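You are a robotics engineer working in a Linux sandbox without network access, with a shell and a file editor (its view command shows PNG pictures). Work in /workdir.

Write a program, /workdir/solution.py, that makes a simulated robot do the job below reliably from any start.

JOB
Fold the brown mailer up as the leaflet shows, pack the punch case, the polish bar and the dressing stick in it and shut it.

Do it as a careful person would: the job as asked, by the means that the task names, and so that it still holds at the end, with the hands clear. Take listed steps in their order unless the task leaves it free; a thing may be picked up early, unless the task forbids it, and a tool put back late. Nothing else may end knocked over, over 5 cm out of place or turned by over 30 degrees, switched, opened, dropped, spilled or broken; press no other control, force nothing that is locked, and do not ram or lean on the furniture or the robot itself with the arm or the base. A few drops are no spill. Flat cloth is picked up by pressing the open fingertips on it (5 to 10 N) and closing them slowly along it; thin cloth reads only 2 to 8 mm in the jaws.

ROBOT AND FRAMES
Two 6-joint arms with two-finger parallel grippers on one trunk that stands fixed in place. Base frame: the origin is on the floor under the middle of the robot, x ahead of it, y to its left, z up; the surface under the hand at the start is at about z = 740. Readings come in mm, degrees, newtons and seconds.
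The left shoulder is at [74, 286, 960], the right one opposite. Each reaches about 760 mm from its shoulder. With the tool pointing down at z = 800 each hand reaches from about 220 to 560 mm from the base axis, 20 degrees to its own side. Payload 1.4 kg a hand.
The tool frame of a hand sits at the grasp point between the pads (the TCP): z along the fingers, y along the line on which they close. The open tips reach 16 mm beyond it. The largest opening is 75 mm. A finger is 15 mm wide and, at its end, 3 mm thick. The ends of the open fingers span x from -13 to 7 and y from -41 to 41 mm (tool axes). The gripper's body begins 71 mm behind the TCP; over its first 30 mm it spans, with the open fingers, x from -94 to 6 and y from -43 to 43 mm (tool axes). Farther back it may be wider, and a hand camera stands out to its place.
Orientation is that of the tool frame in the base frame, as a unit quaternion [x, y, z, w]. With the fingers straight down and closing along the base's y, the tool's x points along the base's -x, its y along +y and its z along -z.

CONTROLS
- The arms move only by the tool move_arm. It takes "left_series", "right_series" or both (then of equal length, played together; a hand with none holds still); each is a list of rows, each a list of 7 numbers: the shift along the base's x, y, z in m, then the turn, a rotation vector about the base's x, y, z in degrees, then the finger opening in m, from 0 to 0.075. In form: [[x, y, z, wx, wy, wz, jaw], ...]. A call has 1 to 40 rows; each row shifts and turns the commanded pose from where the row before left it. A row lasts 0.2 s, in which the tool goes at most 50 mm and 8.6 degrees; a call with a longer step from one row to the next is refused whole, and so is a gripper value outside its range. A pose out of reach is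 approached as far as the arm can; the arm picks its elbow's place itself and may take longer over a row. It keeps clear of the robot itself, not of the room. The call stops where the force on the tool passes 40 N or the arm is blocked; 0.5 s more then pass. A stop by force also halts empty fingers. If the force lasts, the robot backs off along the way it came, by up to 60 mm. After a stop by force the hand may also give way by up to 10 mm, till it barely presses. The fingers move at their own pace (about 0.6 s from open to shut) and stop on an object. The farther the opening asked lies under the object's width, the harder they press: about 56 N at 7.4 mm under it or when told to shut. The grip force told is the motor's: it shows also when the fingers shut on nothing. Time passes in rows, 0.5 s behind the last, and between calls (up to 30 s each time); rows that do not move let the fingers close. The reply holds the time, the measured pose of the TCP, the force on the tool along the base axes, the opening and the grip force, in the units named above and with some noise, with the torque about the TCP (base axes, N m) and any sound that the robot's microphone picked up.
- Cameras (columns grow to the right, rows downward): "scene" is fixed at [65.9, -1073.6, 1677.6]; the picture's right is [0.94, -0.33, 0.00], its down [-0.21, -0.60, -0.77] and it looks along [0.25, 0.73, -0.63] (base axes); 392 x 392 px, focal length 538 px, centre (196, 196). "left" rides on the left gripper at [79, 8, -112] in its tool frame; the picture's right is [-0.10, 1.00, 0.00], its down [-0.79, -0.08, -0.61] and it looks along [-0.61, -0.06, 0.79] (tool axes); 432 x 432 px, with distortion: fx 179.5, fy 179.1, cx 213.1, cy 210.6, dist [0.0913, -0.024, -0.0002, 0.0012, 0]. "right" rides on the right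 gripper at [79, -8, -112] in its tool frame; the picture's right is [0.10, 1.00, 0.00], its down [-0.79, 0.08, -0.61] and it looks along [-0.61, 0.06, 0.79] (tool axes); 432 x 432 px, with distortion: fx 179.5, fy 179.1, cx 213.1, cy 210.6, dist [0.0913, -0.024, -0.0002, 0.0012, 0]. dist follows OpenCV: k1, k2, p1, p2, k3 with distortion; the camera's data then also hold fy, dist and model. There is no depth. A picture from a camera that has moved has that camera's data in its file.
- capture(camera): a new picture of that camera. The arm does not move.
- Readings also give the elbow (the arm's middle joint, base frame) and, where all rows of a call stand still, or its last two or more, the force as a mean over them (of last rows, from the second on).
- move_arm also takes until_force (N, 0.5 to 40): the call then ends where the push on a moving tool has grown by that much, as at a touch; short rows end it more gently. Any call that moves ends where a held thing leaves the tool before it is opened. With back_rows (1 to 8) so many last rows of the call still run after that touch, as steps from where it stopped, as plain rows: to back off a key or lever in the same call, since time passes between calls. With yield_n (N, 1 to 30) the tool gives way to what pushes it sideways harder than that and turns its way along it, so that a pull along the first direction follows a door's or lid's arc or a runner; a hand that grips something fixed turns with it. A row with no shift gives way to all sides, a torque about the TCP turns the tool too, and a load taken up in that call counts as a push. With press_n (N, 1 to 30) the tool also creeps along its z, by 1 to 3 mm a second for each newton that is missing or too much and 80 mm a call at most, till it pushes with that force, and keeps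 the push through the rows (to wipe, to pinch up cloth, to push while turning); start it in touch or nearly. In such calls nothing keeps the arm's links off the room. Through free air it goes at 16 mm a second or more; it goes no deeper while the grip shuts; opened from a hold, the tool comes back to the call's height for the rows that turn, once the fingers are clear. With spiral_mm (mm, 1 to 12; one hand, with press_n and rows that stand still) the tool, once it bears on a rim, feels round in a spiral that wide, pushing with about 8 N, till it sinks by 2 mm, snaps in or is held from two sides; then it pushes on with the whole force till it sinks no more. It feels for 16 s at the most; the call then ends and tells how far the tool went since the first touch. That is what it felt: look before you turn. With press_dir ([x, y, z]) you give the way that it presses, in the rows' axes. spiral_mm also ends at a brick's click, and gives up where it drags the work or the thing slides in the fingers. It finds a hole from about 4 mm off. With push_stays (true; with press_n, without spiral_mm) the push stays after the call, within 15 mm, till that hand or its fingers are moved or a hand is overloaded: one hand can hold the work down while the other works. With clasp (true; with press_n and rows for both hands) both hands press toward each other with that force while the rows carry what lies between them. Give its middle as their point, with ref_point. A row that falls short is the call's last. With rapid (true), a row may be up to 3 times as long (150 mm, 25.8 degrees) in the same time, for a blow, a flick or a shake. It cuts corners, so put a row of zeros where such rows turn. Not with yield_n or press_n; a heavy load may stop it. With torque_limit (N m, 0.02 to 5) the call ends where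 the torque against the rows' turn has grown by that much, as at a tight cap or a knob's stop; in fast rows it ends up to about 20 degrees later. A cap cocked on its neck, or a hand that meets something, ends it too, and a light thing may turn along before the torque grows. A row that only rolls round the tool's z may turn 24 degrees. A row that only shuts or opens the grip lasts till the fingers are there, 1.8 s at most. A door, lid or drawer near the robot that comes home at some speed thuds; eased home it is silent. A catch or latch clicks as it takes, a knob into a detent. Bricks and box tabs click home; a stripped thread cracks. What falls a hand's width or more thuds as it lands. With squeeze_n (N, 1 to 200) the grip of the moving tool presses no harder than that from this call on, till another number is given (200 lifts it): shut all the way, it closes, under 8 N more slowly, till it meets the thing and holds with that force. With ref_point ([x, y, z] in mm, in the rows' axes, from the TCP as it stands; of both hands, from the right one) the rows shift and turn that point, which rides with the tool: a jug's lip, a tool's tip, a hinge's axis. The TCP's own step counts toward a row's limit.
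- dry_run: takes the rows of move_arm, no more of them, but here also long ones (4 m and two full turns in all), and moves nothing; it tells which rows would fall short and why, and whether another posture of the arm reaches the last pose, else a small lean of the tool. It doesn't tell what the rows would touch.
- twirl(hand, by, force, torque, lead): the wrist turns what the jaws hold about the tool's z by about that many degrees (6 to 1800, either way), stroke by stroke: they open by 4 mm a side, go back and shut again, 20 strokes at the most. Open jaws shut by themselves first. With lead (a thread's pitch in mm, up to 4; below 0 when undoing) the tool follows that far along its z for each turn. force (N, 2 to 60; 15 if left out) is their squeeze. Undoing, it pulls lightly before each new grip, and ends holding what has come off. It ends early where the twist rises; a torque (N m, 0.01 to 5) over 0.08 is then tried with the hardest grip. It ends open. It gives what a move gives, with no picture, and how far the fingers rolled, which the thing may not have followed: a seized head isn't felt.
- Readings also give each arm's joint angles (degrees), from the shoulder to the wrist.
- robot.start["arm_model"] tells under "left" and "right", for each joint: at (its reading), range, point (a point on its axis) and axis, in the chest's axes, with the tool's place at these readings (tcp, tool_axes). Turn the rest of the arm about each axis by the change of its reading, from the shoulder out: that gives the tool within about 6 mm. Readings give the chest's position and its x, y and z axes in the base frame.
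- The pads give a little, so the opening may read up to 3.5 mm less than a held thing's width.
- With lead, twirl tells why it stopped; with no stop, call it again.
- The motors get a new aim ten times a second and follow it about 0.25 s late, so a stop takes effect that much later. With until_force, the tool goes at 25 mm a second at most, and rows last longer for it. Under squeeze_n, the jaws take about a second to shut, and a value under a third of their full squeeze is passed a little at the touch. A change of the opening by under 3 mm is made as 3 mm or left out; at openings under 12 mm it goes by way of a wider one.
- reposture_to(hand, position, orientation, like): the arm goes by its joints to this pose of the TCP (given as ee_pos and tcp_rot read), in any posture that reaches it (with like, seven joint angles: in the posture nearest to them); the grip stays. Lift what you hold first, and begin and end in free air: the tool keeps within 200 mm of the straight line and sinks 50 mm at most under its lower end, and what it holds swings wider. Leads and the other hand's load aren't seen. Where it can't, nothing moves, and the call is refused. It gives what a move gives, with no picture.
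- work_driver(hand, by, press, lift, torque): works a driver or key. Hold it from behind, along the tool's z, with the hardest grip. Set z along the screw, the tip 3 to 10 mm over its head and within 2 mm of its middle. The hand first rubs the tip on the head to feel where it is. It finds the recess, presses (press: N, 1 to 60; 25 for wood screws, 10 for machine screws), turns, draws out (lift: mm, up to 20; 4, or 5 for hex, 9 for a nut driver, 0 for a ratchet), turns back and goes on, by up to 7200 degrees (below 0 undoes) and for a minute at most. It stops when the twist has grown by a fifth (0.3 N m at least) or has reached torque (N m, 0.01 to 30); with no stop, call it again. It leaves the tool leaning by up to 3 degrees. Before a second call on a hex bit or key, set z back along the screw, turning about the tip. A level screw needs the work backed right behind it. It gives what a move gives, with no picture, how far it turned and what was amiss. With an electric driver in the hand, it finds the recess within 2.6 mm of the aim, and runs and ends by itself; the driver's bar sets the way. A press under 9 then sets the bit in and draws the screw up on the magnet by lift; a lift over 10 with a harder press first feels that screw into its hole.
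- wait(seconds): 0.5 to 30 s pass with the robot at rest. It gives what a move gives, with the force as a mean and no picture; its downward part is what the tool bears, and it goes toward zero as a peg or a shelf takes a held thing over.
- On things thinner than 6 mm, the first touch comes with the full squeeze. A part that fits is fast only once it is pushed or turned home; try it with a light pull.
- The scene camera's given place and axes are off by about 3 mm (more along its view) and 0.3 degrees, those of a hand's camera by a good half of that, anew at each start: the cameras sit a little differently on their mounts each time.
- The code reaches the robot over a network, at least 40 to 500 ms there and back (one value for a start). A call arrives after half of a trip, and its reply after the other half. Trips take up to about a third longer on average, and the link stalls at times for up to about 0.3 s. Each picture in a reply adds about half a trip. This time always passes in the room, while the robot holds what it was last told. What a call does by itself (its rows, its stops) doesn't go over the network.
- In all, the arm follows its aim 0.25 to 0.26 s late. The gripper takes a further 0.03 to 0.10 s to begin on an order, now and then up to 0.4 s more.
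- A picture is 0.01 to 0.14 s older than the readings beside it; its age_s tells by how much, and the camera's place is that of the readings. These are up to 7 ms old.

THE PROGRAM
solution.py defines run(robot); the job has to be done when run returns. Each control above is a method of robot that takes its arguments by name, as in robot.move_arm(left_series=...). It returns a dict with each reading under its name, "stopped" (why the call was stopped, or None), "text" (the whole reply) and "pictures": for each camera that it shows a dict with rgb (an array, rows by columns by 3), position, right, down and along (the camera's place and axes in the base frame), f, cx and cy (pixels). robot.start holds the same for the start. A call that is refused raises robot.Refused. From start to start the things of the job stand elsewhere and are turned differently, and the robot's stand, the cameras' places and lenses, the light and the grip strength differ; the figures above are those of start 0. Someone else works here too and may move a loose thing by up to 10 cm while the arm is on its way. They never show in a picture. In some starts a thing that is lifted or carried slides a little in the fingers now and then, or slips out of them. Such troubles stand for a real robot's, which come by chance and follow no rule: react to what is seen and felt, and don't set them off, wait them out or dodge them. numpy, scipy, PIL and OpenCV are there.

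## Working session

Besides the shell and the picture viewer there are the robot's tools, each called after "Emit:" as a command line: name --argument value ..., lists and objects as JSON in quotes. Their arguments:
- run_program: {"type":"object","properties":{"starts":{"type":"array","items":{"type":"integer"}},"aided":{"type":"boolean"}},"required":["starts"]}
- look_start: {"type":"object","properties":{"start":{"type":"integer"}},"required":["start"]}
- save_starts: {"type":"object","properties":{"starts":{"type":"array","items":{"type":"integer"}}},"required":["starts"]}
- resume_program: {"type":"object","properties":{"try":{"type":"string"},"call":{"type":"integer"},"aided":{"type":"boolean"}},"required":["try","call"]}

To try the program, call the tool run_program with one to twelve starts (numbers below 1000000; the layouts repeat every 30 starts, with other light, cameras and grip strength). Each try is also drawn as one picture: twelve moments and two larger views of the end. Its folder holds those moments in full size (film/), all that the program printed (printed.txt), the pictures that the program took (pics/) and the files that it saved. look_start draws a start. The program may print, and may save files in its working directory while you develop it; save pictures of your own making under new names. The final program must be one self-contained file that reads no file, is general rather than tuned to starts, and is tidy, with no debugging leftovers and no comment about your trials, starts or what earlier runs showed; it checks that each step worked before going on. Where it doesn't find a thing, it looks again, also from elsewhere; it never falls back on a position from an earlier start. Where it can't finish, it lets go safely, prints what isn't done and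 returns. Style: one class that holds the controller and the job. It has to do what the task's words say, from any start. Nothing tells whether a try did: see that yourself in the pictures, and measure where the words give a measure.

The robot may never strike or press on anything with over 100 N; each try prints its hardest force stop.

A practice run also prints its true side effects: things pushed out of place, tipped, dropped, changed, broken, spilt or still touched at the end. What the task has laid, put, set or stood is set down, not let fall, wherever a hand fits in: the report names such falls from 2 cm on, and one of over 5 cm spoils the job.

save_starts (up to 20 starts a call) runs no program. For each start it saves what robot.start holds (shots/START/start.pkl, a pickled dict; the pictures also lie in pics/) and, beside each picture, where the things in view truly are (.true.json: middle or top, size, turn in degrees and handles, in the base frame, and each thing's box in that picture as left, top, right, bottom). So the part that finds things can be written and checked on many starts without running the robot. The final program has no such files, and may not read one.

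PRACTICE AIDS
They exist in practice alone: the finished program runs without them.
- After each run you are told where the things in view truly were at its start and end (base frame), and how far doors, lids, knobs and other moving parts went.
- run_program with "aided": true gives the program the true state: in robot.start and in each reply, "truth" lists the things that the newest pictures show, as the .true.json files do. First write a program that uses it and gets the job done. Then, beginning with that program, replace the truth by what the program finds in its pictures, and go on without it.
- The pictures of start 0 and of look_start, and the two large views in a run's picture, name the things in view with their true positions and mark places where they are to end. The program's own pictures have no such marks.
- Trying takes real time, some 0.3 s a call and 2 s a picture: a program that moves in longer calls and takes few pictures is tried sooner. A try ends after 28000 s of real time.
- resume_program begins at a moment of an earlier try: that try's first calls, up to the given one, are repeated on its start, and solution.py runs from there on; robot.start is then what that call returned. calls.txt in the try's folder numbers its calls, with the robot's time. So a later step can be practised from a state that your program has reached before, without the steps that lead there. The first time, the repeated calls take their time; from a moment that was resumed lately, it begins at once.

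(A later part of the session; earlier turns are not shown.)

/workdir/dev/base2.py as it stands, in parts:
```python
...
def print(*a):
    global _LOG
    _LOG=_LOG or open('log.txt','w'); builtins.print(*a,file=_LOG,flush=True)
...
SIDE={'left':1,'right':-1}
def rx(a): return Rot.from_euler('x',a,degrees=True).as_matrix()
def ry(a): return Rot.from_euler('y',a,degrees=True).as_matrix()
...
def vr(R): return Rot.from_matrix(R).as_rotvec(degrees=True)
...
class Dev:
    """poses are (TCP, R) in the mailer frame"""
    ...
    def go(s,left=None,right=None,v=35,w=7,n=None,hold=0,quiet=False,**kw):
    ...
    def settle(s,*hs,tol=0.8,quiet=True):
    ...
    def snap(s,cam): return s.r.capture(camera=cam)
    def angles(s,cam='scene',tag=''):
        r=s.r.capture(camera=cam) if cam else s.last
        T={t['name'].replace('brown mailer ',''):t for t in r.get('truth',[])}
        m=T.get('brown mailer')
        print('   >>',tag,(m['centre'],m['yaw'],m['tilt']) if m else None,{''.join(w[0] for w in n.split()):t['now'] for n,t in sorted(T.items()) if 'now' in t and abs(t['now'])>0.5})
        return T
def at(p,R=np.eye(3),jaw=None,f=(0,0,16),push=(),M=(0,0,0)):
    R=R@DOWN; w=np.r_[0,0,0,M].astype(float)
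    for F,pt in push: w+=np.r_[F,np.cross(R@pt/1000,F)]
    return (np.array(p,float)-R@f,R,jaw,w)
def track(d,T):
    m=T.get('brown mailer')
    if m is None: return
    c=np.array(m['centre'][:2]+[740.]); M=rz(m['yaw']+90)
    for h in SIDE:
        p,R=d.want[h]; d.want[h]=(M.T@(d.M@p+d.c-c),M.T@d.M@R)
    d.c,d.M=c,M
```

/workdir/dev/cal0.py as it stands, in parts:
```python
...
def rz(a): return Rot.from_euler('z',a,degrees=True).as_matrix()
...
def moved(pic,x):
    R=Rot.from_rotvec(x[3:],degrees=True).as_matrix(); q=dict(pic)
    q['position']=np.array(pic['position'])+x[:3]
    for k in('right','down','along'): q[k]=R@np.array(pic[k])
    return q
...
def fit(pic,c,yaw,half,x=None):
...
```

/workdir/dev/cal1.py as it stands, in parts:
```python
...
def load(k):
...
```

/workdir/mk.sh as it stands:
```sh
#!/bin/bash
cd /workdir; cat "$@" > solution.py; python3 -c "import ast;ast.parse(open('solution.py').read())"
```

```bash
cd /workdir && cat > dev/tipfit.py <<'EOF'
import sys,glob,json
from cal0 import *
HALF2=[[(-131.5,14),(-131.5,92)],[(-130,100),(-127.5,125),(-113.5,150.3),(-66,150.3)],[(-59.7,153),(-59.7,171)],[(-56,176),(-54.3,247)],[(-12,249.3),(12,249.3)],[(54.3,247),(56,176)],[(59.7,171),(59.7,153)],
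 [(66,150.3),(113.5,150.3),(127.5,125),(129.5,105)],[(183,152),(215,152),(236,95)],[(250,85),(288,83)],[(313,55),(313,0)]]
MOUNT={'right':((1.97,-0.77,-3.27),(0.12,-0.04,0.03)),'left':((-0.49,0.65,-1.42),(0.04,-0.04,0.04))}
def loadpic(f):
    j=json.load(open(f[:-4]+'.json')); p={k:(np.array(v) if isinstance(v,list) else v) for k,v in j.items()}; p['rgb']=cv2.imread(f)[...,::-1].copy(); return p
def toolpose(pic,h):
    s=1 if h=='left' else -1
    al=np.array([-79,-8*s,101.9]); al/=np.linalg.norm(al); r=np.array([-8*s,79,0.]); r/=np.linalg.norm(r); C=np.stack([r,np.cross(al,r),al],1)
    mp,mr=MOUNT[h]; R=np.stack([pic['right'],pic['down'],pic['along']],1)@(Rot.from_rotvec(mr,degrees=True).as_matrix()@C).T
    return pic['position']-R@(np.array([79,8*s,-112])+mp),R
if __name__=='__main__':
    run=sorted(glob.glob(f'runs/{sys.argv[1]}*'))[-1]
    for f in sorted(glob.glob(run+'/pics/*_right.png'))[1:int(sys.argv[2])]:
        pic=loadpic(f); x,res,I,sc,sd=fit(pic,(372.1,45),0.7,HALF2,np.array([0,-3,-1,-1.7,0,-.3]))
        p,R=toolpose(moved(pic,x),'right'); M=rz(0.7); D=np.diag([-1.,1,-1])
        print(f[-13:],len(res),M.T@(p+16*R[:,2]-[372.1,45,740]),Rot.from_matrix(M.T@R@D).as_euler('YXZ',degrees=True),sd[:3])
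EOF
python3 - <<'EOF'
import pickle,numpy as np
from scipy.spatial.transform import Rotation as Rot
st,log=pickle.load(open('/workdir/runs/013_start27/log.pkl','rb'))
for hh in('left','right'):
    A=np.array([Rot.from_quat(r[h+'_tcp_rot']).as_matrix().T@np.stack([p['position']-np.array(r[h+'_ee_pos']),p['right'],p['down'],p['along']],1) for h,r,p in log if h==hh]); print(A.mean(0).T.round(4),A.std(0).max(0).round(4))
EOF
cat runs/020_start27/pics/00[5-9]_right.json | head -c 600; python3 dev/tipfit.py 020 6;  python3 dev/tipfit.py 016 4
```

```text
[[ 7.892120e+01  7.715400e+00 -1.118954e+02]
 [-9.920000e-02  9.951000e-01 -1.000000e-04]
 [-7.871000e-01 -7.860000e-02 -6.118000e-01]
 [-6.088000e-01 -6.060000e-02  7.910000e-01]] [0.284  0.0009 0.0008 0.0009]
[[ 7.859140e+01 -7.642100e+00 -1.128487e+02]
 [ 9.600000e-02  9.954000e-01  1.000000e-04]
 [-7.870000e-01  7.590000e-02 -6.123000e-01]
 [-6.095000e-01  5.870000e-02  7.906000e-01]] [0.3461 0.001  0.0009 0.0011]
012_right.png 91 [-97.63 -29.8    1.22] [-2.13 19.81 89.5 ] [1.9  0.82 4.21]
014_right.png 84 [-91.63 -29.66  10.18] [18.82 19.29 89.48] [5.71 1.75 6.05]
017_right.png 66 [-82.49 -30.2   22.78] [44.19 18.12 89.52] [9.85 4.01 5.45]
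019_right.png 81 [-86.16 -26.12  33.2 ] [45.61 20.06 89.85] [8.95 4.93 5.54]
022_right.png 89 [-98.58 -29.35  15.38] [ 0.03 19.79 90.04] [1.92 0.99 4.09]
005_right.png 89 [-94.18 -28.66  10.31] [-2.28 19.61 89.54] [1.87 0.92 3.95]
009_right.png 60 [-97.99 -27.47   0.01] [-2.4  19.84 89.74] [4.49 0.83 8.87]
011_right.png 86 [-91.25 -26.09  10.57] [19.61 20.56 90.21] [5.07 1.74 5.06]cat: 'runs/020_start27/pics/00[5-9]_right.json': No such file or directory
```

```bash
cd /workdir && cat > dev/e8.py <<'EOF'
def run(robot):
    d=Dev(robot)
    d.go(left=at([-40,300,200]),quiet=True)
    for tilt,sq,press,x,y in [(0,8,16,-63,-40),(0,12,18,-63,-40),(0,6,12,-63,-50),(0,8,16,-68,-30),(10,8,16,-63,-40),(20,8,16,-63,-40),(20,12,18,-63,-40),(30,8,16,-63,-40),(-10,8,16,-63,-50),(-20,8,16,-63,-50),(20,6,12,-63,-40),(0,8,16,-63,-60)]:
        fx=7 if tilt>0 else -9 if tilt<0 else -1; F=(fx,-37.5,16); B=rx(tilt)@rz(90); lean=-3
        P=lambda z,a,j=None,far=0,near=0:at([x,y,z],ry(a)@B,j,F,[([0,0,-far],(fx,-39,16)),([0,0,-near],(fx,39,16))])
        d.go(right=P(25,lean,75),quiet=True); d.go(right=P(8,lean),v=15,quiet=True); d.settle('right')
        d.go(right=[P(0,lean),P(0,lean,far=press,near=1)],v=4,hold=1,quiet=True)
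        d.go(right=(None,None,50),hold=2,squeeze_n=sq); j0=d.last['right_gripper_width']
        d.go(right=[P(0,b,far=press,near=0) for b in np.linspace(-3,0.5,12)])
        d.go(right=[P(0,b,far=press,near=-1) for b in (2,4,6)]); T=d.angles('right',(tilt,sq,press,x,y))
        d.go(right=P(3,6,75),hold=2,quiet=True); d.go(right=P(25,lean,75),quiet=True)
        track(d,d.angles('right'))
EOF
./mk.sh dev/base2.py dev/e8.py
```

```text
(no output)
```

Emit:
run_program --starts '[27]' --aided true

```text
start 27: the program ran to its end; ended at 290 s after 158 calls; force stops 1, the hardest at 46 N; side effects: none; picture: runs/021_start27/film.png
truly, at the start (base frame, mm): brown mailer middle [372.0, 45.0, 741.0], turned -89.0 degrees; punch case middle [620.0, 321.0, 748.0], turned 93.0 degrees; brown mailer inside top [376.0, 45.0, 743.0], turned -89.0 degrees; polish bar middle [560.0, -230.0, 748.0], turned 149.0 degrees; dressing stick middle [361.0, -315.0, 748.0], turned -6.0 degrees; brown mailer right inner wall middle [376.0, -169.0, 741.0], turned to 0.0 degrees (shut 90.0, open 0.0); brown mailer right wall top middle [375.0, -130.0, 741.0], turned to 0.0 degrees (shut 90.0, open 0.0); brown mailer right outer wall middle [375.0, -90.0, 741.0], turned to -0.0 degrees (shut 90.0, open 0.0); brown mailer left front ear middle [276.0, 165.0, 741.0], turned to -0.0 degrees (shut 90.0, open 0.0); brown mailer left outer wall middle [370.0, 180.0, 741.0], turned to -0.0 degrees (shut 90.0, open 0.0); brown mailer right back ear middle [469.0, -75.0, 741.0], turned to 0.0 degrees (shut 90.0, open 0.0); brown mailer front wall middle [277.0, 43.0, 741.0], turned to -0.0 degrees (shut 90.0, open 0.0); brown mailer right front ear middle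 [280.0, -78.0, 741.0], turned to -0.0 degrees (shut 90.0, open 0.0); brown mailer left wall top middle [370.0, 220.0, 741.0], turned to 0.0 degrees (shut 90.0, open 0.0); brown mailer left inner wall middle [369.0, 259.0, 741.0], turned to 0.0 degrees (shut 90.0, open 0.0); brown mailer left back ear middle [465.0, 168.0, 741.0], turned to 0.0 degrees (shut 90.0, open 0.0)
truly, at the end (base frame, mm): brown mailer middle [362.0, 37.0, 742.0], turned -90.0 degrees; punch case middle [620.0, 321.0, 748.0], turned 93.0 degrees; brown mailer inside top [366.0, 37.0, 743.0], turned -90.0 degrees; polish bar middle [560.0, -230.0, 748.0], turned 149.0 degrees; dressing stick middle [361.0, -315.0, 748.0], turned -6.0 degrees; brown mailer right front ear middle [268.0, -85.0, 742.0], turned to 0.2 degrees (shut 90.0, open 0.0); brown mailer front wall middle [266.0, 37.0, 742.0], turned to 0.0 degrees (shut 90.0, open 0.0); brown mailer right outer wall middle [362.0, -98.0, 742.0], turned to 0.1 degrees (shut 90.0, open 0.0); brown mailer right wall top middle [362.0, -138.0, 742.0], turned to -0.0 degrees (shut 90.0, open 0.0); brown mailer left front ear middle [268.0, 158.0, 742.0], turned to 0.2 degrees (shut 90.0, open 0.0); brown mailer right inner wall middle [362.0, -177.0, 742.0], turned to -0.0 degrees (shut 90.0, open 0.0); brown mailer right back ear middle [456.0, -85.0, 742.0], turned to 0.1 degrees (shut 90.0, open 0.0); brown mailer back wall middle [457.0, 37.0, 742.0], turned to -0.0 degrees (shut 90.0, open 0.0); brown mailer left outer wall middle [362.0, 172.0, 742.0], turned to 0.1 degrees (shut 90.0, open 0.0); brown mailer left inner wall middle [362.0, 251.0, 742.0], turned to -0.0 degrees (shut 90.0, open 0.0); brown mailer left wall top middle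 [362.0, 212.0, 742.0], turned to -0.0 degrees (shut 90.0, open 0.0)
truly, parts that move: brown mailer right inner wall turns from 90 (shut) to 0 (open) degrees: 0 at the start, 0 to 0 on the way, -0 at the end; brown mailer right wall top turns from 90 (shut) to 0 (open) degrees: 0 at the start, 0 to 0 on the way, -0 at the end; brown mailer right outer wall turns from 90 (shut) to 0 (open) degrees: -0 at the start, -0 to 0.2 on the way, 0.1 at the end; brown mailer left front ear turns from 90 (shut) to 0 (open) degrees: -0 at the start, -0 to 0.2 on the way, 0.2 at the end; brown mailer left outer wall turns from 90 (shut) to 0 (open) degrees: -0 at the start, -0 to 0.1 on the way, 0.1 at the end; brown mailer right back ear turns from 90 (shut) to 0 (open) degrees: 0 at the start, 0 to 0.1 on the way, 0.1 at the end; brown mailer front wall turns from 90 (shut) to 0 (open) degrees: -0 at the start, -0 to 7.8 on the way, 0 at the end; brown mailer right front ear turns from 90 (shut) to 0 (open) degrees: -0 at the start, -0 to 0.2 on the way, 0.2 at the end
```

```bash
cd /workdir && grep -v settled $(ls -d runs/* | tail -1)/log.txt | cut -c1-250 | sed -e 's/err.*jaw/jaw/'
```

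```text
t18.0 r tip[-104.7  -41.2   -3. ] jaw 68.0 
t21.2 r tip[-103.1  -42.2   -1.3] jaw 66.0 
t22.7 r tip[-102.5  -42.1    3. ] jaw 65.6 
   >> (0, 8, 16, -63, -40) ([371.0, 45.0, 741.0], -89.0, 0) {'fw': 7.8}
   >>  ([371.0, 45.0, 742.0], -89.0, 0) {}
t43.3 r tip[-104.4  -42.8   -3.2] jaw 67.3 
t46.6 r tip[-102.9  -44.    -1.4] jaw 67.0 
t48.1 r tip[-102.5  -43.5    2.3] jaw 67.0 
   >> (0, 12, 18, -63, -40) ([369.0, 44.0, 742.0], -89.0, 0) {'fw': 7.2}
   >>  ([369.0, 44.0, 742.0], -89.0, 0) {}
t68.2 r tip[-102.2  -50.8   -2.3] jaw 69.0 
t72.0 r tip[-101.7  -51.8   -0.7] jaw 67.3 
t73.4 r tip[-101.3  -52.     2.8] jaw 67.3 
   >> (0, 6, 12, -63, -50) ([368.0, 44.0, 741.0], -89.0, 0) {'fw': 7.4}
   >>  ([369.0, 44.0, 742.0], -89.0, 0) {}
t89.7 r tip[-108.1  -30.    -2.6] jaw 64.3 
t93.1 r tip[-106.3  -30.8   -1.5] jaw 64.3 
t94.6 r tip[-105.9  -30.9    2.6] jaw 64.3 
   >> (0, 8, 16, -68, -30) ([365.0, 44.0, 742.0], -90.0, 0) {'fw': 7.1}
   >>  ([367.0, 44.0, 742.0], -90.0, 0) {}
t114.0 r tip[-104.7  -32.7   -1.9] jaw 68.3 
t117.3 r tip[-103.3  -33.9   -0.5] jaw 68.3 
t118.8 r tip[-102.3  -33.8    3.1] jaw 68.3 
   >> (10, 8, 16, -63, -40) ([365.0, 43.0, 742.0], -90.0, 0) {'fw': 6.8}
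   >>  ([365.0, 43.0, 742.0], -90.0, 0) {}
t139.1 r tip[-105.1  -36.6   -0.5] jaw 68.0 
t142.4 r tip[-103.2  -37.1    0.8] jaw 68.0 
t143.9 r tip[-102.1  -37.2    4.7] jaw 68.0 
   >> (20, 8, 16, -63, -40) ([363.0, 43.0, 742.0], -90.0, 0) {'fw': 7.4}
   >>  ([363.0, 43.0, 742.0], -90.0, 0) {}
   !! ["right hand out of reach, approached as far as the arm can: row 6 (row 6: the arm would meet the robot's body; short by 18.0 mm and"]
t163.9 r tip[-106.7  -36.1   -0.2] jaw 63.9 
t165.3 r tip[-108.9  -37.8   -2.4] jaw 63.9 
   !! ["right hand out of reach, approached as far as the arm can: row 2 (row 2: the arm would meet the robot's body; short by 13.0 mm and"]
t166.4 r tip[-109.2  -39.9   -4.5] jaw 63.9 
   !! ["right hand out of reach, approached as far as the arm can: row 1 (row 1: the arm would meet the robot's body; short by 15.0 mm and"]
   >> (20, 12, 18, -63, -40) ([360.0, 43.0, 742.0], -90.0, 0) {}
   !! ["right hand out of reach, approached as far as the arm can: row 2 (row 2: the arm would meet the robot's body; short by 6.0 mm and "]
   >>  ([360.0, 43.0, 742.0], -90.0, 0) {}
   !! ["right hand out of reach, approached as far as the arm can: row 1 (row 1: the arm would meet the robot's body; short by 13.0 mm and"]
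   !! ["right hand out of reach, approached as far as the arm can: row 2 (row 2: the arm would meet the robot's body; short by 2.0 mm and "]
   !! ["right hand out of reach, approached as far as the arm can: row 5 (row 5: the arm would meet the robot's body; short by 7.0 mm and "]
t180.8 r tip[-107.   -46.4    1.1] jaw 61.9 
t182.3 r tip[-109.7  -48.6   -3.7] jaw 61.9 
   !! ["right hand out of reach, approached as far as the arm can: row 3 (row 3: the arm would meet the robot's body; short by 19.0 mm and"]
t183.7 r tip[-103.5  -41.6    3.7] jaw 59.8 
   !! ['stopped in row 3 (right hand): the force on the tool passed its limit at 46 N (the readings are from after the stop); the commande']
   >> (30, 8, 16, -63, -40) ([359.0, 37.0, 742.0], -90.0, 0) {}
   >>  ([360.0, 37.0, 742.0], -90.0, 0) {}
t204.7 r tip[-101.8  -60.9   -2.6] jaw 72.1 
t208.0 r tip[-100.9  -61.1   -0.3] jaw 67.7 
t209.4 r tip[-100.1  -61.2    3.5] jaw 67.7 
   >> (-10, 8, 16, -63, -50) ([360.0, 37.0, 742.0], -90.0, 0) {'fw': 6.4}
   >>  ([361.0, 37.0, 742.0], -90.0, 0) {}
t228.8 r tip[-103.4  -57.8   -0.8] jaw 67.3 
t232.2 r tip[-101.9  -58.3    0.6] jaw 67.3 
t233.6 r tip[-101.4  -58.3    4.6] jaw 67.3 
   >> (-20, 8, 16, -63, -50) ([360.0, 37.0, 741.0], -90.0, 0) {'fw': 7.5}
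   >>  ([361.0, 37.0, 742.0], -90.0, 0) {}
t254.8 r tip[-104.9  -36.1   -0.6] jaw 70.0 
t258.1 r tip[-102.5  -36.5    1.6] jaw 66.3 
t259.6 r tip[-101.6  -36.7    5.3] jaw 66.3 
   >> (20, 6, 12, -63, -40) ([360.0, 37.0, 742.0], -90.0, 0) {'fw': 6.9}
   >>  ([362.0, 37.0, 742.0], -90.0, 0) {}
t280.7 r tip[-105.5  -60.3   -2.7] jaw 66.3 
t283.9 r tip[-103.8  -61.3   -0.8] jaw 66.3 
t285.4 r tip[-103.2  -61.3    2.5] jaw 66.3 
   >> (0, 8, 16, -63, -60) ([360.0, 37.0, 742.0], -90.0, 0) {'fw': 7.7}
   >>  ([362.0, 37.0, 742.0], -90.0, 0) {}
```

```bash
cd /workdir
cat > dev/ops.py <<'EOF'
def drag(d,h,x,y,yaw,spot=(0,0)):
    s=SIDE[h]
    for it in range(3):
        Mn=d.M.T@rz(yaw); cn=d.M.T@(np.array([x,y,740.])-d.c)
        if np.linalg.norm(cn)<4 and abs(vr(Mn)[2])<1.5: break
        R=rz(-s*30)@ry(-10); p=np.array([*spot,0.]); f=(7,0,16)
        d.go(**{h:at(p+[0,0,30],R,75,f)},quiet=True); d.go(**{h:at(p+[0,0,2],R,75,f)},v=10,quiet=True)
        e=cn/(np.linalg.norm(cn)+3); push=[(np.array([0,0,-8])+e*2.5,f)]
        d.go(**{h:[at(p+[0,0,2],R,75,f,[([0,0,-8],f)]),at(p+[0,0,2],R,75,f,push),at(cn+Mn@p+[0,0,2],Mn@R,75,f,push,(0,0,0.1*np.tanh(vr(Mn)[2]/2))),at(cn+Mn@p+[0,0,2],Mn@R,75,f),at(cn+Mn@p+[0,0,30],Mn@R,75,f)]},v=10,w=3,quiet=True)
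        track(d,d.angles(h,'drag'))
def pinch(d,h,H,az,L,top,tilt=0,roll=90,g=4,look=()):
    """hinge point H; the panel points along rz(az)@(-x)"""
    A=rz(az); sy=-np.sign(roll); jaw=min(75,L-g+6.5); fx=7 if tilt*roll>0 else -9 if tilt*roll<0 else -1
    F=(fx,sy*jaw/2,16); B=rx(tilt)@rz(roll); H=np.array([*H,0.])+A@[-g,0,0]
    P=lambda z,a,j=None,far=0,near=0:at(H+[0,0,z],A@ry(a)@B,j,F,[([0,0,-far],(fx,sy*(jaw/2+1),16)),([0,0,-near],(fx,-sy*(jaw/2+1),16))])
    go=lambda p,**k:d.go(**{h:p},**k)
    go(P(50,-3,jaw),quiet=True); go(P(8,-3),v=15,quiet=True); d.settle(h)
    go([P(0,-3),P(0,-3,far=16,near=1)],v=4,hold=1,quiet=True)
    go((None,None,max(0,jaw-25)),hold=2,squeeze_n=9)
    go([P(0,b,far=16) for b in np.linspace(-3,0.5,12)]+[P(0,b,far=16,near=-1) for b in (2,4,7)]); a0=7
    for a in (*look,top):
        go([P(0,b,far=14,near=-2) for b in np.linspace(a0,a,int((a-a0)/5)+2)[1:]]); d.angles(h,a); a0=a
    go(P(3,top,75),hold=2,quiet=True); track(d,d.angles(h,'free'))
    return P
EOF
cat > dev/e7.py <<'EOF'
def run(robot):
    d=Dev(robot); d.go(left=at([-40,300,200]),quiet=True)
    drag(d,'right',410,0,0)
    y=-60
    P=pinch(d,'right',(-59,y),0,72.5,45,25,look=(30,))
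    d.go(right=[P(12,b) for b in (30,15,0)],quiet=True)
    G=lambda a,r,j=None,off=0,dz=0:at(np.array([-59,y,1.5+dz])+ry(a-90)@[off,0,r],ry(a-90)@rx(np.clip(a-80,0,45))@rz(90),j)
    d.go(right=G(55,42,75,-12),v=10); track(d,d.angles('right'))
    d.go(right=[G(55,36,j,-12*j/75) for j in (60,45,30,15,0)],n=2,squeeze_n=200); d.angles('right')
    for a,b in ((70,55),(90,60),(105,70),(120,80),(135,90)):
        d.go(right=[G(c,36,dz=-3) for c in (a-12,a-6,a)],quiet=True); d.angles('right',a)
        d.go(right=[G(c,36,dz=0) for c in np.linspace(a,b,5)],quiet=True); d.go(right=G(b,36,60),hold=3,quiet=True); track(d,d.angles('right','free'))
        d.go(right=G(b,36,0),hold=3,quiet=True)
    d.go(right=G(90,36,60),hold=3); d.go(right=G(90,120)); d.angles('right'); d.angles()
EOF
./mk.sh dev/base2.py dev/ops.py dev/e7.py
```

```text
(no output)
```

Emit:
run_program --starts '[27]' --aided true

```text
start 27: the program ran to its end; ended at 119 s after 67 calls; force stops 0; side effects: none; picture: runs/022_start27/film.png
truly, at the start (base frame, mm): brown mailer middle [372.0, 45.0, 741.0], turned -89.0 degrees; punch case middle [620.0, 321.0, 748.0], turned 93.0 degrees; brown mailer inside top [376.0, 45.0, 743.0], turned -89.0 degrees; polish bar middle [560.0, -230.0, 748.0], turned 149.0 degrees; dressing stick middle [361.0, -315.0, 748.0], turned -6.0 degrees; brown mailer right inner wall middle [376.0, -169.0, 741.0], turned to 0.0 degrees (shut 90.0, open 0.0); brown mailer right wall top middle [375.0, -130.0, 741.0], turned to 0.0 degrees (shut 90.0, open 0.0); brown mailer right outer wall middle [375.0, -90.0, 741.0], turned to -0.0 degrees (shut 90.0, open 0.0); brown mailer left front ear middle [276.0, 165.0, 741.0], turned to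 -0.0 degrees (shut 90.0, open 0.0); brown mailer left outer wall middle [370.0, 180.0, 741.0], turned to -0.0 degrees (shut 90.0, open 0.0); brown mailer right back ear middle [469.0, -75.0, 741.0], turned to 0.0 degrees (shut 90.0, open 0.0); brown mailer front wall middle [277.0, 43.0, 741.0], turned to -0.0 degrees (shut 90.0, open 0.0); brown mailer right front ear middle [280.0, -78.0, 741.0], turned to -0.0 degrees (shut 90.0, open 0.0); brown mailer left wall top middle [370.0, 220.0, 741.0], turned to 0.0 degrees (shut 90.0, open 0.0); brown mailer left inner wall middle [369.0, 259.0, 741.0], turned to 0.0 degrees (shut 90.0, open 0.0); brown mailer left back ear middle [465.0, 168.0, 741.0], turned to 0.0 degrees (shut 90.0, open 0.0)
truly, at the end (base frame, mm): brown mailer middle [399.0, 7.0, 742.0], turned -87.0 degrees; punch case middle [620.0, 321.0, 748.0], turned 93.0 degrees; brown mailer inside top [403.0, 8.0, 743.0], turned -87.0 degrees; polish bar middle [560.0, -230.0, 748.0], turned 149.0 degrees; dressing stick middle [361.0, -315.0, 748.0], turned -6.0 degrees; brown mailer right front ear middle [311.0, -119.0, 742.0], turned to 0.1 degrees (shut 90.0, open 0.0); brown mailer front wall middle [304.0, 3.0, 742.0], turned to 0.0 degrees (shut 90.0, open 0.0); brown mailer right outer wall middle [406.0, -127.0, 742.0], turned to 0.0 degrees (shut 90.0, open 0.0); brown mailer right wall top middle [408.0, -167.0, 742.0], turned to 0.0 degrees (shut 90.0, open 0.0); brown mailer right back ear middle [499.0, -109.0, 742.0], turned to 0.1 degrees (shut 90.0, open 0.0); brown mailer right inner wall middle [410.0, -206.0, 742.0], turned to 0.0 degrees (shut 90.0, open 0.0); brown mailer back wall middle [495.0, 12.0, 742.0], turned to -0.0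 degrees (shut 90.0, open 0.0); brown mailer left front ear middle [299.0, 124.0, 742.0], turned to 0.0 degrees (shut 90.0, open 0.0); brown mailer left outer wall middle [392.0, 142.0, 742.0], turned to 0.0 degrees (shut 90.0, open 0.0); brown mailer left inner wall middle [388.0, 221.0, 742.0], turned to 0.0 degrees (shut 90.0, open 0.0); brown mailer left back ear middle [487.0, 133.0, 742.0], turned to 0.2 degrees (shut 90.0, open 0.0)
truly, parts that move: brown mailer right inner wall turns from 90 (shut) to 0 (open) degrees: 0 at the start, 0 to 0 on the way, 0 at the end; brown mailer right wall top turns from 90 (shut) to 0 (open) degrees: 0 at the start, 0 to 0 on the way, 0 at the end; brown mailer right outer wall turns from 90 (shut) to 0 (open) degrees: -0 at the start, -0 to -0 on the way, 0 at the end; brown mailer left front ear turns from 90 (shut) to 0 (open) degrees: -0 at the start, -0 to -0 on the way, 0 at the end; brown mailer left outer wall turns from 90 (shut) to 0 (open) degrees: -0 at the start, -0 to 0.1 on the way, 0 at the end; brown mailer right back ear turns from 90 (shut) to 0 (open) degrees: 0 at the start, 0 to 0.1 on the way, 0.1 at the end; brown mailer front wall turns from 90 (shut) to 0 (open) degrees: -0 at the start, -0 to 8.3 on the way, 0 at the end; brown mailer right front ear turns from 90 (shut) to 0 (open) degrees: -0 at the start, -0 to 0.1 on the way, 0.1 at the end
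```

```bash
cd /workdir && grep -v settled $(ls -d runs/* | tail -1)/log.txt | cut -c1-250 | sed -e 's/err.*jaw/jaw/'
```

```text
   >> drag ([391.0, 21.0, 741.0], -88.0, 0) {}
   >> drag ([398.0, 12.0, 741.0], -87.0, 0) {}
   >> drag ([402.0, 8.0, 741.0], -87.0, 0) {}
t40.7 r tip[-107.9  -58.5   -0.5] jaw 66.0 
t44.6 r tip[-104.5  -58.7    6. ] jaw 66.0 
t46.7 r tip[-93.4 -58.1  15.3] jaw 51.3 
   >> 30 ([399.0, 7.0, 742.0], -87.0, 0) {}
t48.9 r tip[-87.3 -57.8  20.5] jaw 51.0 
   >> 45 ([399.0, 7.0, 742.0], -87.0, 0) {}
   >> free ([399.0, 7.0, 742.0], -87.0, 0) {}
t56.7 r tip[-93.5 -61.1  28.4] jaw 75.1 
   >>  ([399.0, 7.0, 742.0], -87.0, 0) {}
t60.2 r tip[-78.3 -58.8  31.7] jaw 0.0 
   >>  ([399.0, 7.0, 742.0], -87.0, 0) {}
   >> 70 ([399.0, 7.0, 742.0], -87.0, 0) {}
   >> free ([399.0, 7.0, 742.0], -87.0, 0) {}
   >> 90 ([399.0, 7.0, 742.0], -87.0, 0) {}
   >> free ([399.0, 7.0, 742.0], -87.0, 0) {}
   >> 105 ([399.0, 7.0, 742.0], -87.0, 0) {}
   >> free ([399.0, 7.0, 742.0], -87.0, 0) {}
   >> 120 ([399.0, 7.0, 742.0], -87.0, 0) {}
   >> free ([399.0, 7.0, 742.0], -87.0, 0) {}
   >> 135 ([399.0, 7.0, 742.0], -87.0, 0) {}
   >> free ([399.0, 7.0, 742.0], -87.0, 0) {}
t116.2 r tip[-58.5 -60.5  37. ] jaw 60.2 
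t117.8 r tip[-55.5 -59.7 121.1] jaw 60.2 
   >>  ([399.0, 7.0, 742.0], -87.0, 0) {}
   >>  ([399.0, 7.0, 742.0], -87.0, 0) {}
```

```bash
cd /workdir && cat > dev/e8.py <<'EOF'
def run(robot):
    d=Dev(robot)
    d.go(left=at([-40,300,200]),quiet=True); drag(d,'right',405,20,0)
    for tilt,sq,press,lat,x,y in [(0,9,16,0,-63,-60),(25,9,16,0,-63,-60),(25,9,16,3,-63,-60),(25,14,20,0,-63,-60),(10,9,16,0,-63,-60),(-20,9,16,0,-63,-60),(0,9,16,3,-63,-60),(0,14,20,0,-63,-60)]:
        fx=7 if tilt>0 else -9 if tilt<0 else -1; F=(fx,-37.5,16); B=rx(tilt)@rz(90); lean=-3
        P=lambda z,a,j=None,far=0,near=0,l=0:at([x,y,z],ry(a)@B,j,F,[([0,0,-far],(fx,-39,16)),([l,0,-near],(fx,39,16))])
        d.go(right=P(25,lean,75),quiet=True); d.go(right=P(8,lean),v=15,quiet=True); d.settle('right')
        d.go(right=[P(0,lean),P(0,lean,far=press,near=1)],v=4,hold=1,quiet=True)
        d.go(right=(None,None,50),hold=2,squeeze_n=sq,quiet=True); o=[]
        def rec(t):
            T={t['name']:t for t in d.last['truth']}; o.append(f"{t}:{T['brown mailer front wall']['now']}/{d.last['right_gripper_width']}/{d.last['right_gripper_force']}")
        d.snap('right')
        d.go(right=[P(0,b,far=press,l=lat) for b in np.linspace(-3,0.5,12)],quiet=True); rec(.5)
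        for b in (3,5,7,9): d.go(right=P(0,b,far=press,near=-1,l=lat),quiet=True); rec(b)
        d.go(right=(None,None),hold=15,quiet=True); rec('w')
        for q in (6,4,2): d.go(right=(None,None),hold=3,squeeze_n=q,quiet=True); rec(f'q{q}')
        print((tilt,sq,press,lat),*o)
        d.go(right=P(3,9,75),hold=2,quiet=True); d.go(right=P(25,lean,75),quiet=True)
        track(d,d.angles('right'))
EOF
./mk.sh dev/base2.py dev/ops.py dev/e8.py
```

```text
(no output)
```

Emit:
run_program --starts '[27]' --aided true

```text
start 27: the program ran to its end; ended at 319 s after 175 calls; force stops 0; side effects: none; picture: runs/023_start27/film.png
truly, at the start (base frame, mm): brown mailer middle [372.0, 45.0, 741.0], turned -89.0 degrees; punch case middle [620.0, 321.0, 748.0], turned 93.0 degrees; brown mailer inside top [376.0, 45.0, 743.0], turned -89.0 degrees; polish bar middle [560.0, -230.0, 748.0], turned 149.0 degrees; dressing stick middle [361.0, -315.0, 748.0], turned -6.0 degrees; brown mailer right inner wall middle [376.0, -169.0, 741.0], turned to 0.0 degrees (shut 90.0, open 0.0); brown mailer right wall top middle [375.0, -130.0, 741.0], turned to 0.0 degrees (shut 90.0, open 0.0); brown mailer right outer wall middle [375.0, -90.0, 741.0], turned to -0.0 degrees (shut 90.0, open 0.0); brown mailer left front ear middle [276.0, 165.0, 741.0], turned to -0.0 degrees (shut 90.0, open 0.0); brown mailer left outer wall middle [370.0, 180.0, 741.0], turned to -0.0 degrees (shut 90.0, open 0.0); brown mailer right back ear middle [469.0, -75.0, 741.0], turned to 0.0 degrees (shut 90.0, open 0.0); brown mailer front wall middle [277.0, 43.0, 741.0], turned to -0.0 degrees (shut 90.0, open 0.0); brown mailer right front ear middle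 [280.0, -78.0, 741.0], turned to -0.0 degrees (shut 90.0, open 0.0); brown mailer left wall top middle [370.0, 220.0, 741.0], turned to 0.0 degrees (shut 90.0, open 0.0); brown mailer left inner wall middle [369.0, 259.0, 741.0], turned to 0.0 degrees (shut 90.0, open 0.0); brown mailer left back ear middle [465.0, 168.0, 741.0], turned to 0.0 degrees (shut 90.0, open 0.0)
truly, at the end (base frame, mm): brown mailer middle [385.0, 25.0, 742.0], turned -88.0 degrees; punch case middle [620.0, 321.0, 748.0], turned 93.0 degrees; brown mailer inside top [389.0, 25.0, 743.0], turned -88.0 degrees; polish bar middle [560.0, -230.0, 748.0], turned 149.0 degrees; dressing stick middle [361.0, -315.0, 748.0], turned -6.0 degrees; brown mailer right front ear middle [294.0, -99.0, 742.0], turned to 0.2 degrees (shut 90.0, open 0.0); brown mailer front wall middle [289.0, 22.0, 742.0], turned to 0.1 degrees (shut 90.0, open 0.0); brown mailer right outer wall middle [388.0, -110.0, 742.0], turned to 0.1 degrees (shut 90.0, open 0.0); brown mailer right wall top middle [389.0, -150.0, 742.0], turned to -0.0 degrees (shut 90.0, open 0.0); brown mailer right inner wall middle [390.0, -189.0, 742.0], turned to -0.0 degrees (shut 90.0, open 0.0); brown mailer left front ear middle [287.0, 144.0, 742.0], turned to 0.2 degrees (shut 90.0, open 0.0); brown mailer right back ear middle [482.0, -94.0, 742.0], turned to 0.1 degrees (shut 90.0, open 0.0); brown mailer back wall middle [480.0, 27.0, 742.0], turned to -0.1 degrees (shut 90.0, open 0.0); brown mailer left outer wall middle [381.0, 160.0, 742.0], turned to 0.1 degrees (shut 90.0, open 0.0); brown mailer left inner wall middle [379.0, 239.0, 742.0], turned to -0.0 degrees (shut 90.0, open 0.0); brown mailer left wall top middle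 [380.0, 200.0, 742.0], turned to -0.1 degrees (shut 90.0, open 0.0)
truly, parts that move: brown mailer right inner wall turns from 90 (shut) to 0 (open) degrees: 0 at the start, 0 to 0 on the way, -0 at the end; brown mailer right wall top turns from 90 (shut) to 0 (open) degrees: 0 at the start, 0 to 0 on the way, -0 at the end; brown mailer right outer wall turns from 90 (shut) to 0 (open) degrees: -0 at the start, -0 to 0.1 on the way, 0.1 at the end; brown mailer left front ear turns from 90 (shut) to 0 (open) degrees: -0 at the start, -0 to 0.2 on the way, 0.2 at the end; brown mailer left outer wall turns from 90 (shut) to 0 (open) degrees: -0 at the start, -0 to 0.2 on the way, 0.1 at the end; brown mailer right back ear turns from 90 (shut) to 0 (open) degrees: 0 at the start, 0 to 0.1 on the way, 0.1 at the end; brown mailer front wall turns from 90 (shut) to 0 (open) degrees: -0 at the start, -0 to 11.4 on the way, 0.1 at the end; brown mailer right front ear turns from 90 (shut) to 0 (open) degrees: -0 at the start, -0 to 0.2 on the way, 0.2 at the end
```

```bash
cd /workdir && grep -v settled $(ls -d runs/* | tail -1)/log.txt | cut -c1-250 | sed -e 's/err.*jaw/jaw/'
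```

```text
   >> drag ([388.0, 32.0, 741.0], -88.0, 0) {}
   >> drag ([392.0, 28.0, 741.0], -88.0, 0) {}
   >> drag ([394.0, 26.0, 741.0], -88.0, 0) {}
(0, 9, 16, 0) 0.5:2.4/69.0/11.3 3:5.2/69.0/10.9 5:7.3/69.0/10.9 7:8.6/69.0/10.6 9:10.9/69.0/10.1 w:10.9/69.0/10.0 q6:10.9/69.0/10.0 q4:11.4/64.9/17.2 q2:11.2/64.9/6.5
   >>  ([393.0, 26.0, 742.0], -88.0, 0) {}
(25, 9, 16, 0) 0.5:2.4/68.3/5.7 3:5.1/68.3/5.8 5:6.9/68.3/6.3 7:8.8/68.3/5.7 9:0.0/52.4/0.0 w:0.0/49.3/0.1 q6:0.0/49.3/0.0 q4:0.0/49.3/0.1 q2:0.0/49.3/0.0
   >>  ([390.0, 26.0, 742.0], -88.0, 0) {}
(25, 9, 16, 3) 0.5:2.4/65.3/8.2 3:5.1/65.3/8.1 5:7.0/65.3/8.0 7:9.1/65.3/7.9 9:0.0/61.5/0.1 w:0.0/51.0/0.0 q6:0.0/51.0/0.1 q4:0.0/51.0/0.1 q2:0.0/50.7/0.1
   >>  ([389.0, 26.0, 742.0], -88.0, 0) {}
(25, 14, 20, 0) 0.5:2.2/64.3/9.0 3:4.7/64.3/9.5 5:6.6/64.3/9.5 7:0.1/50.3/0.1 9:0.1/50.3/0.0 w:0.1/50.3/0.1 q6:0.1/50.3/0.1 q4:0.1/50.3/0.2 q2:0.1/50.3/0.0
   >>  ([387.0, 26.0, 742.0], -89.0, 0) {}
(10, 9, 16, 0) 0.5:2.1/68.0/6.5 3:4.6/68.3/6.7 5:6.6/68.0/7.0 7:8.0/68.0/6.4 9:10.1/68.0/6.6 w:10.1/68.0/6.2 q6:10.1/68.0/6.6 q4:10.1/68.0/6.6 q2:11.1/64.3/17.6
   >>  ([387.0, 26.0, 742.0], -88.0, 0) {}
(-20, 9, 16, 0) 0.5:2.4/62.9/7.3 3:4.4/62.9/7.6 5:6.2/62.9/8.0 7:8.1/62.9/7.6 9:0.0/61.2/0.1 w:0.0/51.7/0.1 q6:0.0/51.7/0.1 q4:0.0/48.6/0.0 q2:0.0/48.3/0.0
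   >>  ([387.0, 25.0, 742.0], -89.0, 0) {}
(0, 9, 16, 3) 0.5:2.3/69.7/11.1 3:4.5/69.7/10.7 5:6.4/69.7/11.3 7:8.5/69.7/11.3 9:10.5/69.7/11.3 w:10.5/69.7/11.2 q6:10.5/69.7/6.1 q4:10.5/69.7/6.0 q2:10.6/69.7/6.4
   >>  ([386.0, 25.0, 742.0], -88.0, 0) {}
(0, 14, 20, 0) 0.5:2.0/69.7/12.5 3:4.5/69.7/12.4 5:6.5/69.4/12.2 7:8.5/69.4/12.2 9:10.1/69.4/12.5 w:10.2/69.4/11.7 q6:10.4/69.7/6.4 q4:10.4/69.7/6.4 q2:10.4/69.7/5.4
   >>  ([385.0, 25.0, 742.0], -88.0, 0) {}
```

```bash
cd /workdir
python3 - <<'EOF'
s=open('/workdir/dev/ops.py').read()
a=s.index('def drag'); b=s.index('def pinch')
s='''def drag(d,h,x,y,yaw,spot=(0,0)):
    s=SIDE[h]
    for it in range(3):
        Mn=d.M.T@rz(yaw); cn=d.M.T@(np.array([x,y,740.])-d.c)
        if np.linalg.norm(cn)<4 and abs(vr(Mn)[2])<1.5: break
        R=rz(-s*30); p=np.array([*spot,0.]); f=(0,0,16)
        d.go(**{h:at(p+[0,0,30],R,75,f)},quiet=True); d.go(**{h:at(p+[0,0,2],R,75,f)},v=10,quiet=True)
        e=cn/(np.linalg.norm(cn)+1); push=[(np.array([0,0,-8])+e*4.5,f)]
        d.go(**{h:[at(p+[0,0,2],R,75,f,[([0,0,-8],f)]),at(p+[0,0,2],R,75,f,push),at(cn+Mn@p+[0,0,2],Mn@R,75,f,push,(0,0,0.2*np.tanh(vr(Mn)[2]/2)))]},v=10,w=3)
        d.go(**{h:[at(cn+Mn@p+[0,0,2],Mn@R,75,f),at(cn+Mn@p+[0,0,30],Mn@R,75,f)]},v=10,w=3,quiet=True)
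        track(d,d.angles(h,'drag'))
'''+s[b:]
s=s.replace("look=()):","look=(),flat=True):").replace("np.linspace(-3,0.5,12)]","np.linspace(-3,0.5,12 if flat else 3)]")
open('/workdir/dev/ops.py','w').write(s)
s=open('/workdir/dev/e7.py').read()
s=s.replace("    P=pinch(d,'right',(-59,y),0,72.5,45,25,look=(30,))\n","    P=pinch(d,'right',(-59,y),0,72.5,28,0)\n    d.go(right=[P(12,b) for b in (15,0)],quiet=True)\n    P=pinch(d,'right',(-59,y),0,72.5,45,25,look=(30,),g=1,flat=False)\n")
open('/workdir/dev/e7.py','w').write(s)
EOF
./mk.sh dev/base2.py dev/ops.py dev/e7.py
```

```text
(no output)
```

Emit:
run_program --starts '[27]' --aided true

```text
start 27: the program ran to its end; ended at 146 s after 84 calls; force stops 0; side effects: none; picture: runs/024_start27/film.png
truly, at the start (base frame, mm): brown mailer middle [372.0, 45.0, 741.0], turned -89.0 degrees; punch case middle [620.0, 321.0, 748.0], turned 93.0 degrees; brown mailer inside top [376.0, 45.0, 743.0], turned -89.0 degrees; polish bar middle [560.0, -230.0, 748.0], turned 149.0 degrees; dressing stick middle [361.0, -315.0, 748.0], turned -6.0 degrees; brown mailer right inner wall middle [376.0, -169.0, 741.0], turned to 0.0 degrees (shut 90.0, open 0.0); brown mailer right wall top middle [375.0, -130.0, 741.0], turned to 0.0 degrees (shut 90.0, open 0.0); brown mailer right outer wall middle [375.0, -90.0, 741.0], turned to -0.0 degrees (shut 90.0, open 0.0); brown mailer left front ear middle [276.0, 165.0, 741.0], turned to -0.0 degrees (shut 90.0, open 0.0); brown mailer left outer wall middle [370.0, 180.0, 741.0], turned to -0.0 degrees (shut 90.0, open 0.0); brown mailer right back ear middle [469.0, -75.0, 741.0], turned to 0.0 degrees (shut 90.0, open 0.0); brown mailer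 front wall middle [277.0, 43.0, 741.0], turned to -0.0 degrees (shut 90.0, open 0.0); brown mailer right front ear middle [280.0, -78.0, 741.0], turned to -0.0 degrees (shut 90.0, open 0.0); brown mailer left wall top middle [370.0, 220.0, 741.0], turned to 0.0 degrees (shut 90.0, open 0.0); brown mailer left inner wall middle [369.0, 259.0, 741.0], turned to 0.0 degrees (shut 90.0, open 0.0); brown mailer left back ear middle [465.0, 168.0, 741.0], turned to 0.0 degrees (shut 90.0, open 0.0)
truly, at the end (base frame, mm): brown mailer middle [438.0, 42.0, 741.0], turned -92.0 degrees; punch case middle [620.0, 321.0, 748.0], turned 93.0 degrees; brown mailer inside top [442.0, 41.0, 743.0], turned -92.0 degrees; polish bar middle [560.0, -230.0, 748.0], turned 149.0 degrees; dressing stick middle [361.0, -315.0, 748.0], turned -6.0 degrees; brown mailer right front ear middle [364.0, -77.0, 775.0], turned to -1.3 degrees (shut 90.0, open 0.0); brown mailer front wall middle [368.0, 44.0, 776.0], turned to 72.2 degrees (shut 90.0, open 0.0); brown mailer right outer wall middle [434.0, -93.0, 742.0], turned to 0.1 degrees (shut 90.0, open 0.0); brown mailer right wall top middle [432.0, -133.0, 742.0], turned to 0.5 degrees (shut 90.0, open 0.0); brown mailer right inner wall middle [431.0, -172.0, 742.0], turned to -0.2 degrees (shut 90.0, open 0.0); brown mailer right back ear middle [528.0, -83.0, 742.0], turned to 1.2 degrees (shut 90.0, open 0.0); brown mailer back wall middle [534.0, 38.0, 741.0], turned to -0.0 degrees (shut 90.0, open 0.0); brown mailer left front ear middle [373.0, 165.0, 775.0], turned to 1.0 degrees (shut 90.0, open 0.0); brown mailer left outer wall middle [443.0, 177.0, 742.0], turned to 0.1 degrees (shut 90.0, open 0.0); brown mailer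 left inner wall middle [446.0, 256.0, 743.0], turned to 0.2 degrees (shut 90.0, open 0.0); brown mailer left wall top middle [444.0, 216.0, 742.0], turned to 0.9 degrees (shut 90.0, open 0.0)
truly, parts that move: brown mailer right inner wall turns from 90 (shut) to 0 (open) degrees: 0 at the start, -0.2 to 0 on the way, -0.2 at the end; brown mailer right wall top turns from 90 (shut) to 0 (open) degrees: 0 at the start, -0.1 to 2.1 on the way, 0.5 at the end; brown mailer right outer wall turns from 90 (shut) to 0 (open) degrees: -0 at the start, -0 to 3 on the way, 0.1 at the end; brown mailer left front ear turns from 90 (shut) to 0 (open) degrees: -0 at the start, -0 to 2.3 on the way, 1 at the end; brown mailer left outer wall turns from 90 (shut) to 0 (open) degrees: -0 at the start, -0.6 to 2.6 on the way, 0.1 at the end; brown mailer right back ear turns from 90 (shut) to 0 (open) degrees: 0 at the start, 0 to 2.8 on the way, 1.2 at the end; brown mailer front wall turns from 90 (shut) to 0 (open) degrees: -0 at the start, -0 to 134.1 on the way, 72.2 at the end; brown mailer right front ear turns from 90 (shut) to 0 (open) degrees: -0 at the start, -3.7 to 0.1 on the way, -1.3 at the end
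```

```bash
cd /workdir && grep -v settled $(ls -d runs/* | tail -1)/log.txt | cut -c1-250 
```

```text
t9.1 r tip[ 40.5 -47.    0. ] err[ 2.9 -1.5 -2. ] [ 0.1 -0.8  0. ] F[0.5, 6.1, 6.1] jaw 75.1 
   >> drag ([398.0, 16.0, 741.0], -89.0, 0) {}
t16.0 r tip[ 14.3 -19.4   0. ] err[ 2.5 -3.1 -2. ] [-0.1 -0.4  0. ] F[1.9, 6.5, 7.1] jaw 75.1 
   >> drag ([407.0, 5.0, 742.0], -89.0, 0) {}
t22.8 r tip[ 1.4 -6.7 -0.1] err[-1.4 -1.5 -2.1] [-0.5  0.2 -0.1] F[0.9, 4.7, 5.2] jaw 75.1 
   >> drag ([409.0, 3.0, 741.0], -89.0, 0) {}
t43.0 r tip[-106.3  -59.    -2.9] err[-5.5  1.7 -1. ] [ 0.8  1.3 -0.1] F[-0.4, -0.4, 18.1] jaw 64.9 
t47.0 r tip[-104.2  -60.3    4. ] err[-3.8  0.8 -0.6] [-0.6  0.5 -0.2] F[-3.4, -0.5, 14.5] jaw 64.9 
t49.1 r tip[-98.4 -60.2  17.9] err[-2.3  1.   0.3] [-0.7 -0.1  0.1] F[-3.4, -1.9, 11.1] jaw 64.9 
   >> 28 ([406.0, 3.0, 741.0], -89.0, 0) {'fw': 29.7}
   >> free ([406.0, 3.0, 742.0], -89.0, 0) {'fw': 8.1}
t70.8 r tip[-103.2  -57.6   -1. ] err[-5.3 -3.8 -2. ] [-0.5  1.9 -1.1] F[0.6, -0.9, 20.6] jaw 71.1 
t72.8 r tip[-99.8 -57.3   5.8] err[-2.8 -3.2 -1.5] [-1.7  0.9 -0.9] F[-2.7, -0.6, 14.9] jaw 70.7 
t75.5 r tip[-92.2 -56.7  20.1] err[-1.2 -2.6 -1. ] [-1.7  0.   0.1] F[-3.0, -0.4, 12.7] jaw 68.0 
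   >> 30 ([405.0, 3.0, 741.0], -89.0, 0) {'fw': 39.8}
t77.7 r tip[-85.  -57.   26.8] err[-0.6 -3.  -1.6] [-1.5 -0.2  0.6] F[-4.8, -2.0, 13.2] jaw 68.0 
   >> 45 ([405.0, 3.0, 741.0], -89.0, 0) {'fw': 54.9}
   >> free ([406.0, 3.0, 742.0], -89.0, 0) {'fw': 24.3}
t85.8 r tip[-92.  -57.8  29.2] err[1.  2.2 0.2] [ 0.2  0.2 -0.1] F[0.1, -1.7, 1.7] jaw 75.1 
   >>  ([406.0, 3.0, 742.0], -89.0, 0) {'fw': 24.3}
t89.3 r tip[-69.9 -52.4  44.9] err[ 9.2  7.5 13.5] [ 0.8 -2.6 -0.1] F[-0.8, 0.6, 2.9] jaw 2.7 
   >>  ([430.0, 8.0, 744.0], -89.0, 2) {'bw': 1.6, 'fw': 49.4, 'rbe': 0.6, 'row': 0.6}
   >> 70 ([431.0, 7.0, 741.0], -89.0, 0) {'fw': 64.7, 'rbe': 0.6}
   >> free ([432.0, 6.0, 742.0], -89.0, 0) {'fw': 31.4, 'rbe': 0.6}
   >> 90 ([436.0, 8.0, 752.0], -88.0, 5) {'fw': 88.4, 'rbe': 1.9, 'row': 2.5, 'rwt': 2.1}
   >> free ([440.0, 16.0, 741.0], -90.0, 0) {'fw': 44.8, 'rbe': 1.3, 'rwt': 1.1}
   >> 105 ([438.0, 15.0, 745.0], -89.0, 2) {'fw': 104.4, 'rbe': 1.9, 'rlw': 1.6, 'row': 2.0, 'rwt': 1.1}
   >> free ([438.0, 26.0, 742.0], -91.0, 0) {'fw': 54.2, 'lbe': 1.3, 'lfe': 0.6, 'rbe': 1.3, 'rwt': 0.9}
   >> 120 ([437.0, 26.0, 747.0], -90.0, 3) {'fw': 119.1, 'lbe': 1.3, 'lfe': 0.6, 'rbe': 2.8, 'rfe': -3.7, 'rlw': 2.3, 'row': 3.0, 'rwt': 0.9}
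   !! ["right hand out of reach, approached as far as the arm can: row 1 (row 1: the arm can't take that pose from this posture; short by "]
   >> free ([436.0, 39.0, 741.0], -92.0, 0) {'fw': 63.5, 'lbe': 1.3, 'lfe': 1.4, 'lwt': 1.1, 'rbe': 1.2, 'rfe': -1.4, 'rwt': 0.6}
   >> 135 ([437.0, 35.0, 746.0], -91.0, 3) {'fw': 134.1, 'lbe': 1.2, 'low': -0.6, 'rbe': 2.3, 'rfe': -3.4, 'rlw': 1.9, 'row': 2.5, 'rwt': 0.6}
   >> free ([437.0, 41.0, 742.0], -92.0, 0) {'fw': 72.2, 'lbe': 1.4, 'lfe': 1.0, 'rbe': 1.2, 'rfe': -1.4, 'rlw': 1.2}
t143.1 r tip[-58.4 -69.4  28.9] err[ 0.6 -9.2 -8.6] [-0.6 -0.   0.2] F[-2.4, -1.9, 0.2] jaw 59.5 
t144.6 r tip[-55.9 -69.6 112.8] err[ 3.1 -9.5 -8.7] [-0.3 -0.3  0.2] F[-1.9, -0.8, -2.9] jaw 59.5 
   >>  ([438.0, 42.0, 741.0], -92.0, 0) {'fw': 72.2, 'lfe': 1.0, 'lwt': 0.9, 'rbe': 1.2, 'rfe': -1.3}
   >>  ([438.0, 42.0, 741.0], -92.0, 0) {'fw': 72.2, 'lfe': 1.0, 'lwt': 0.9, 'rbe': 1.2, 'rfe': -1.3}
```

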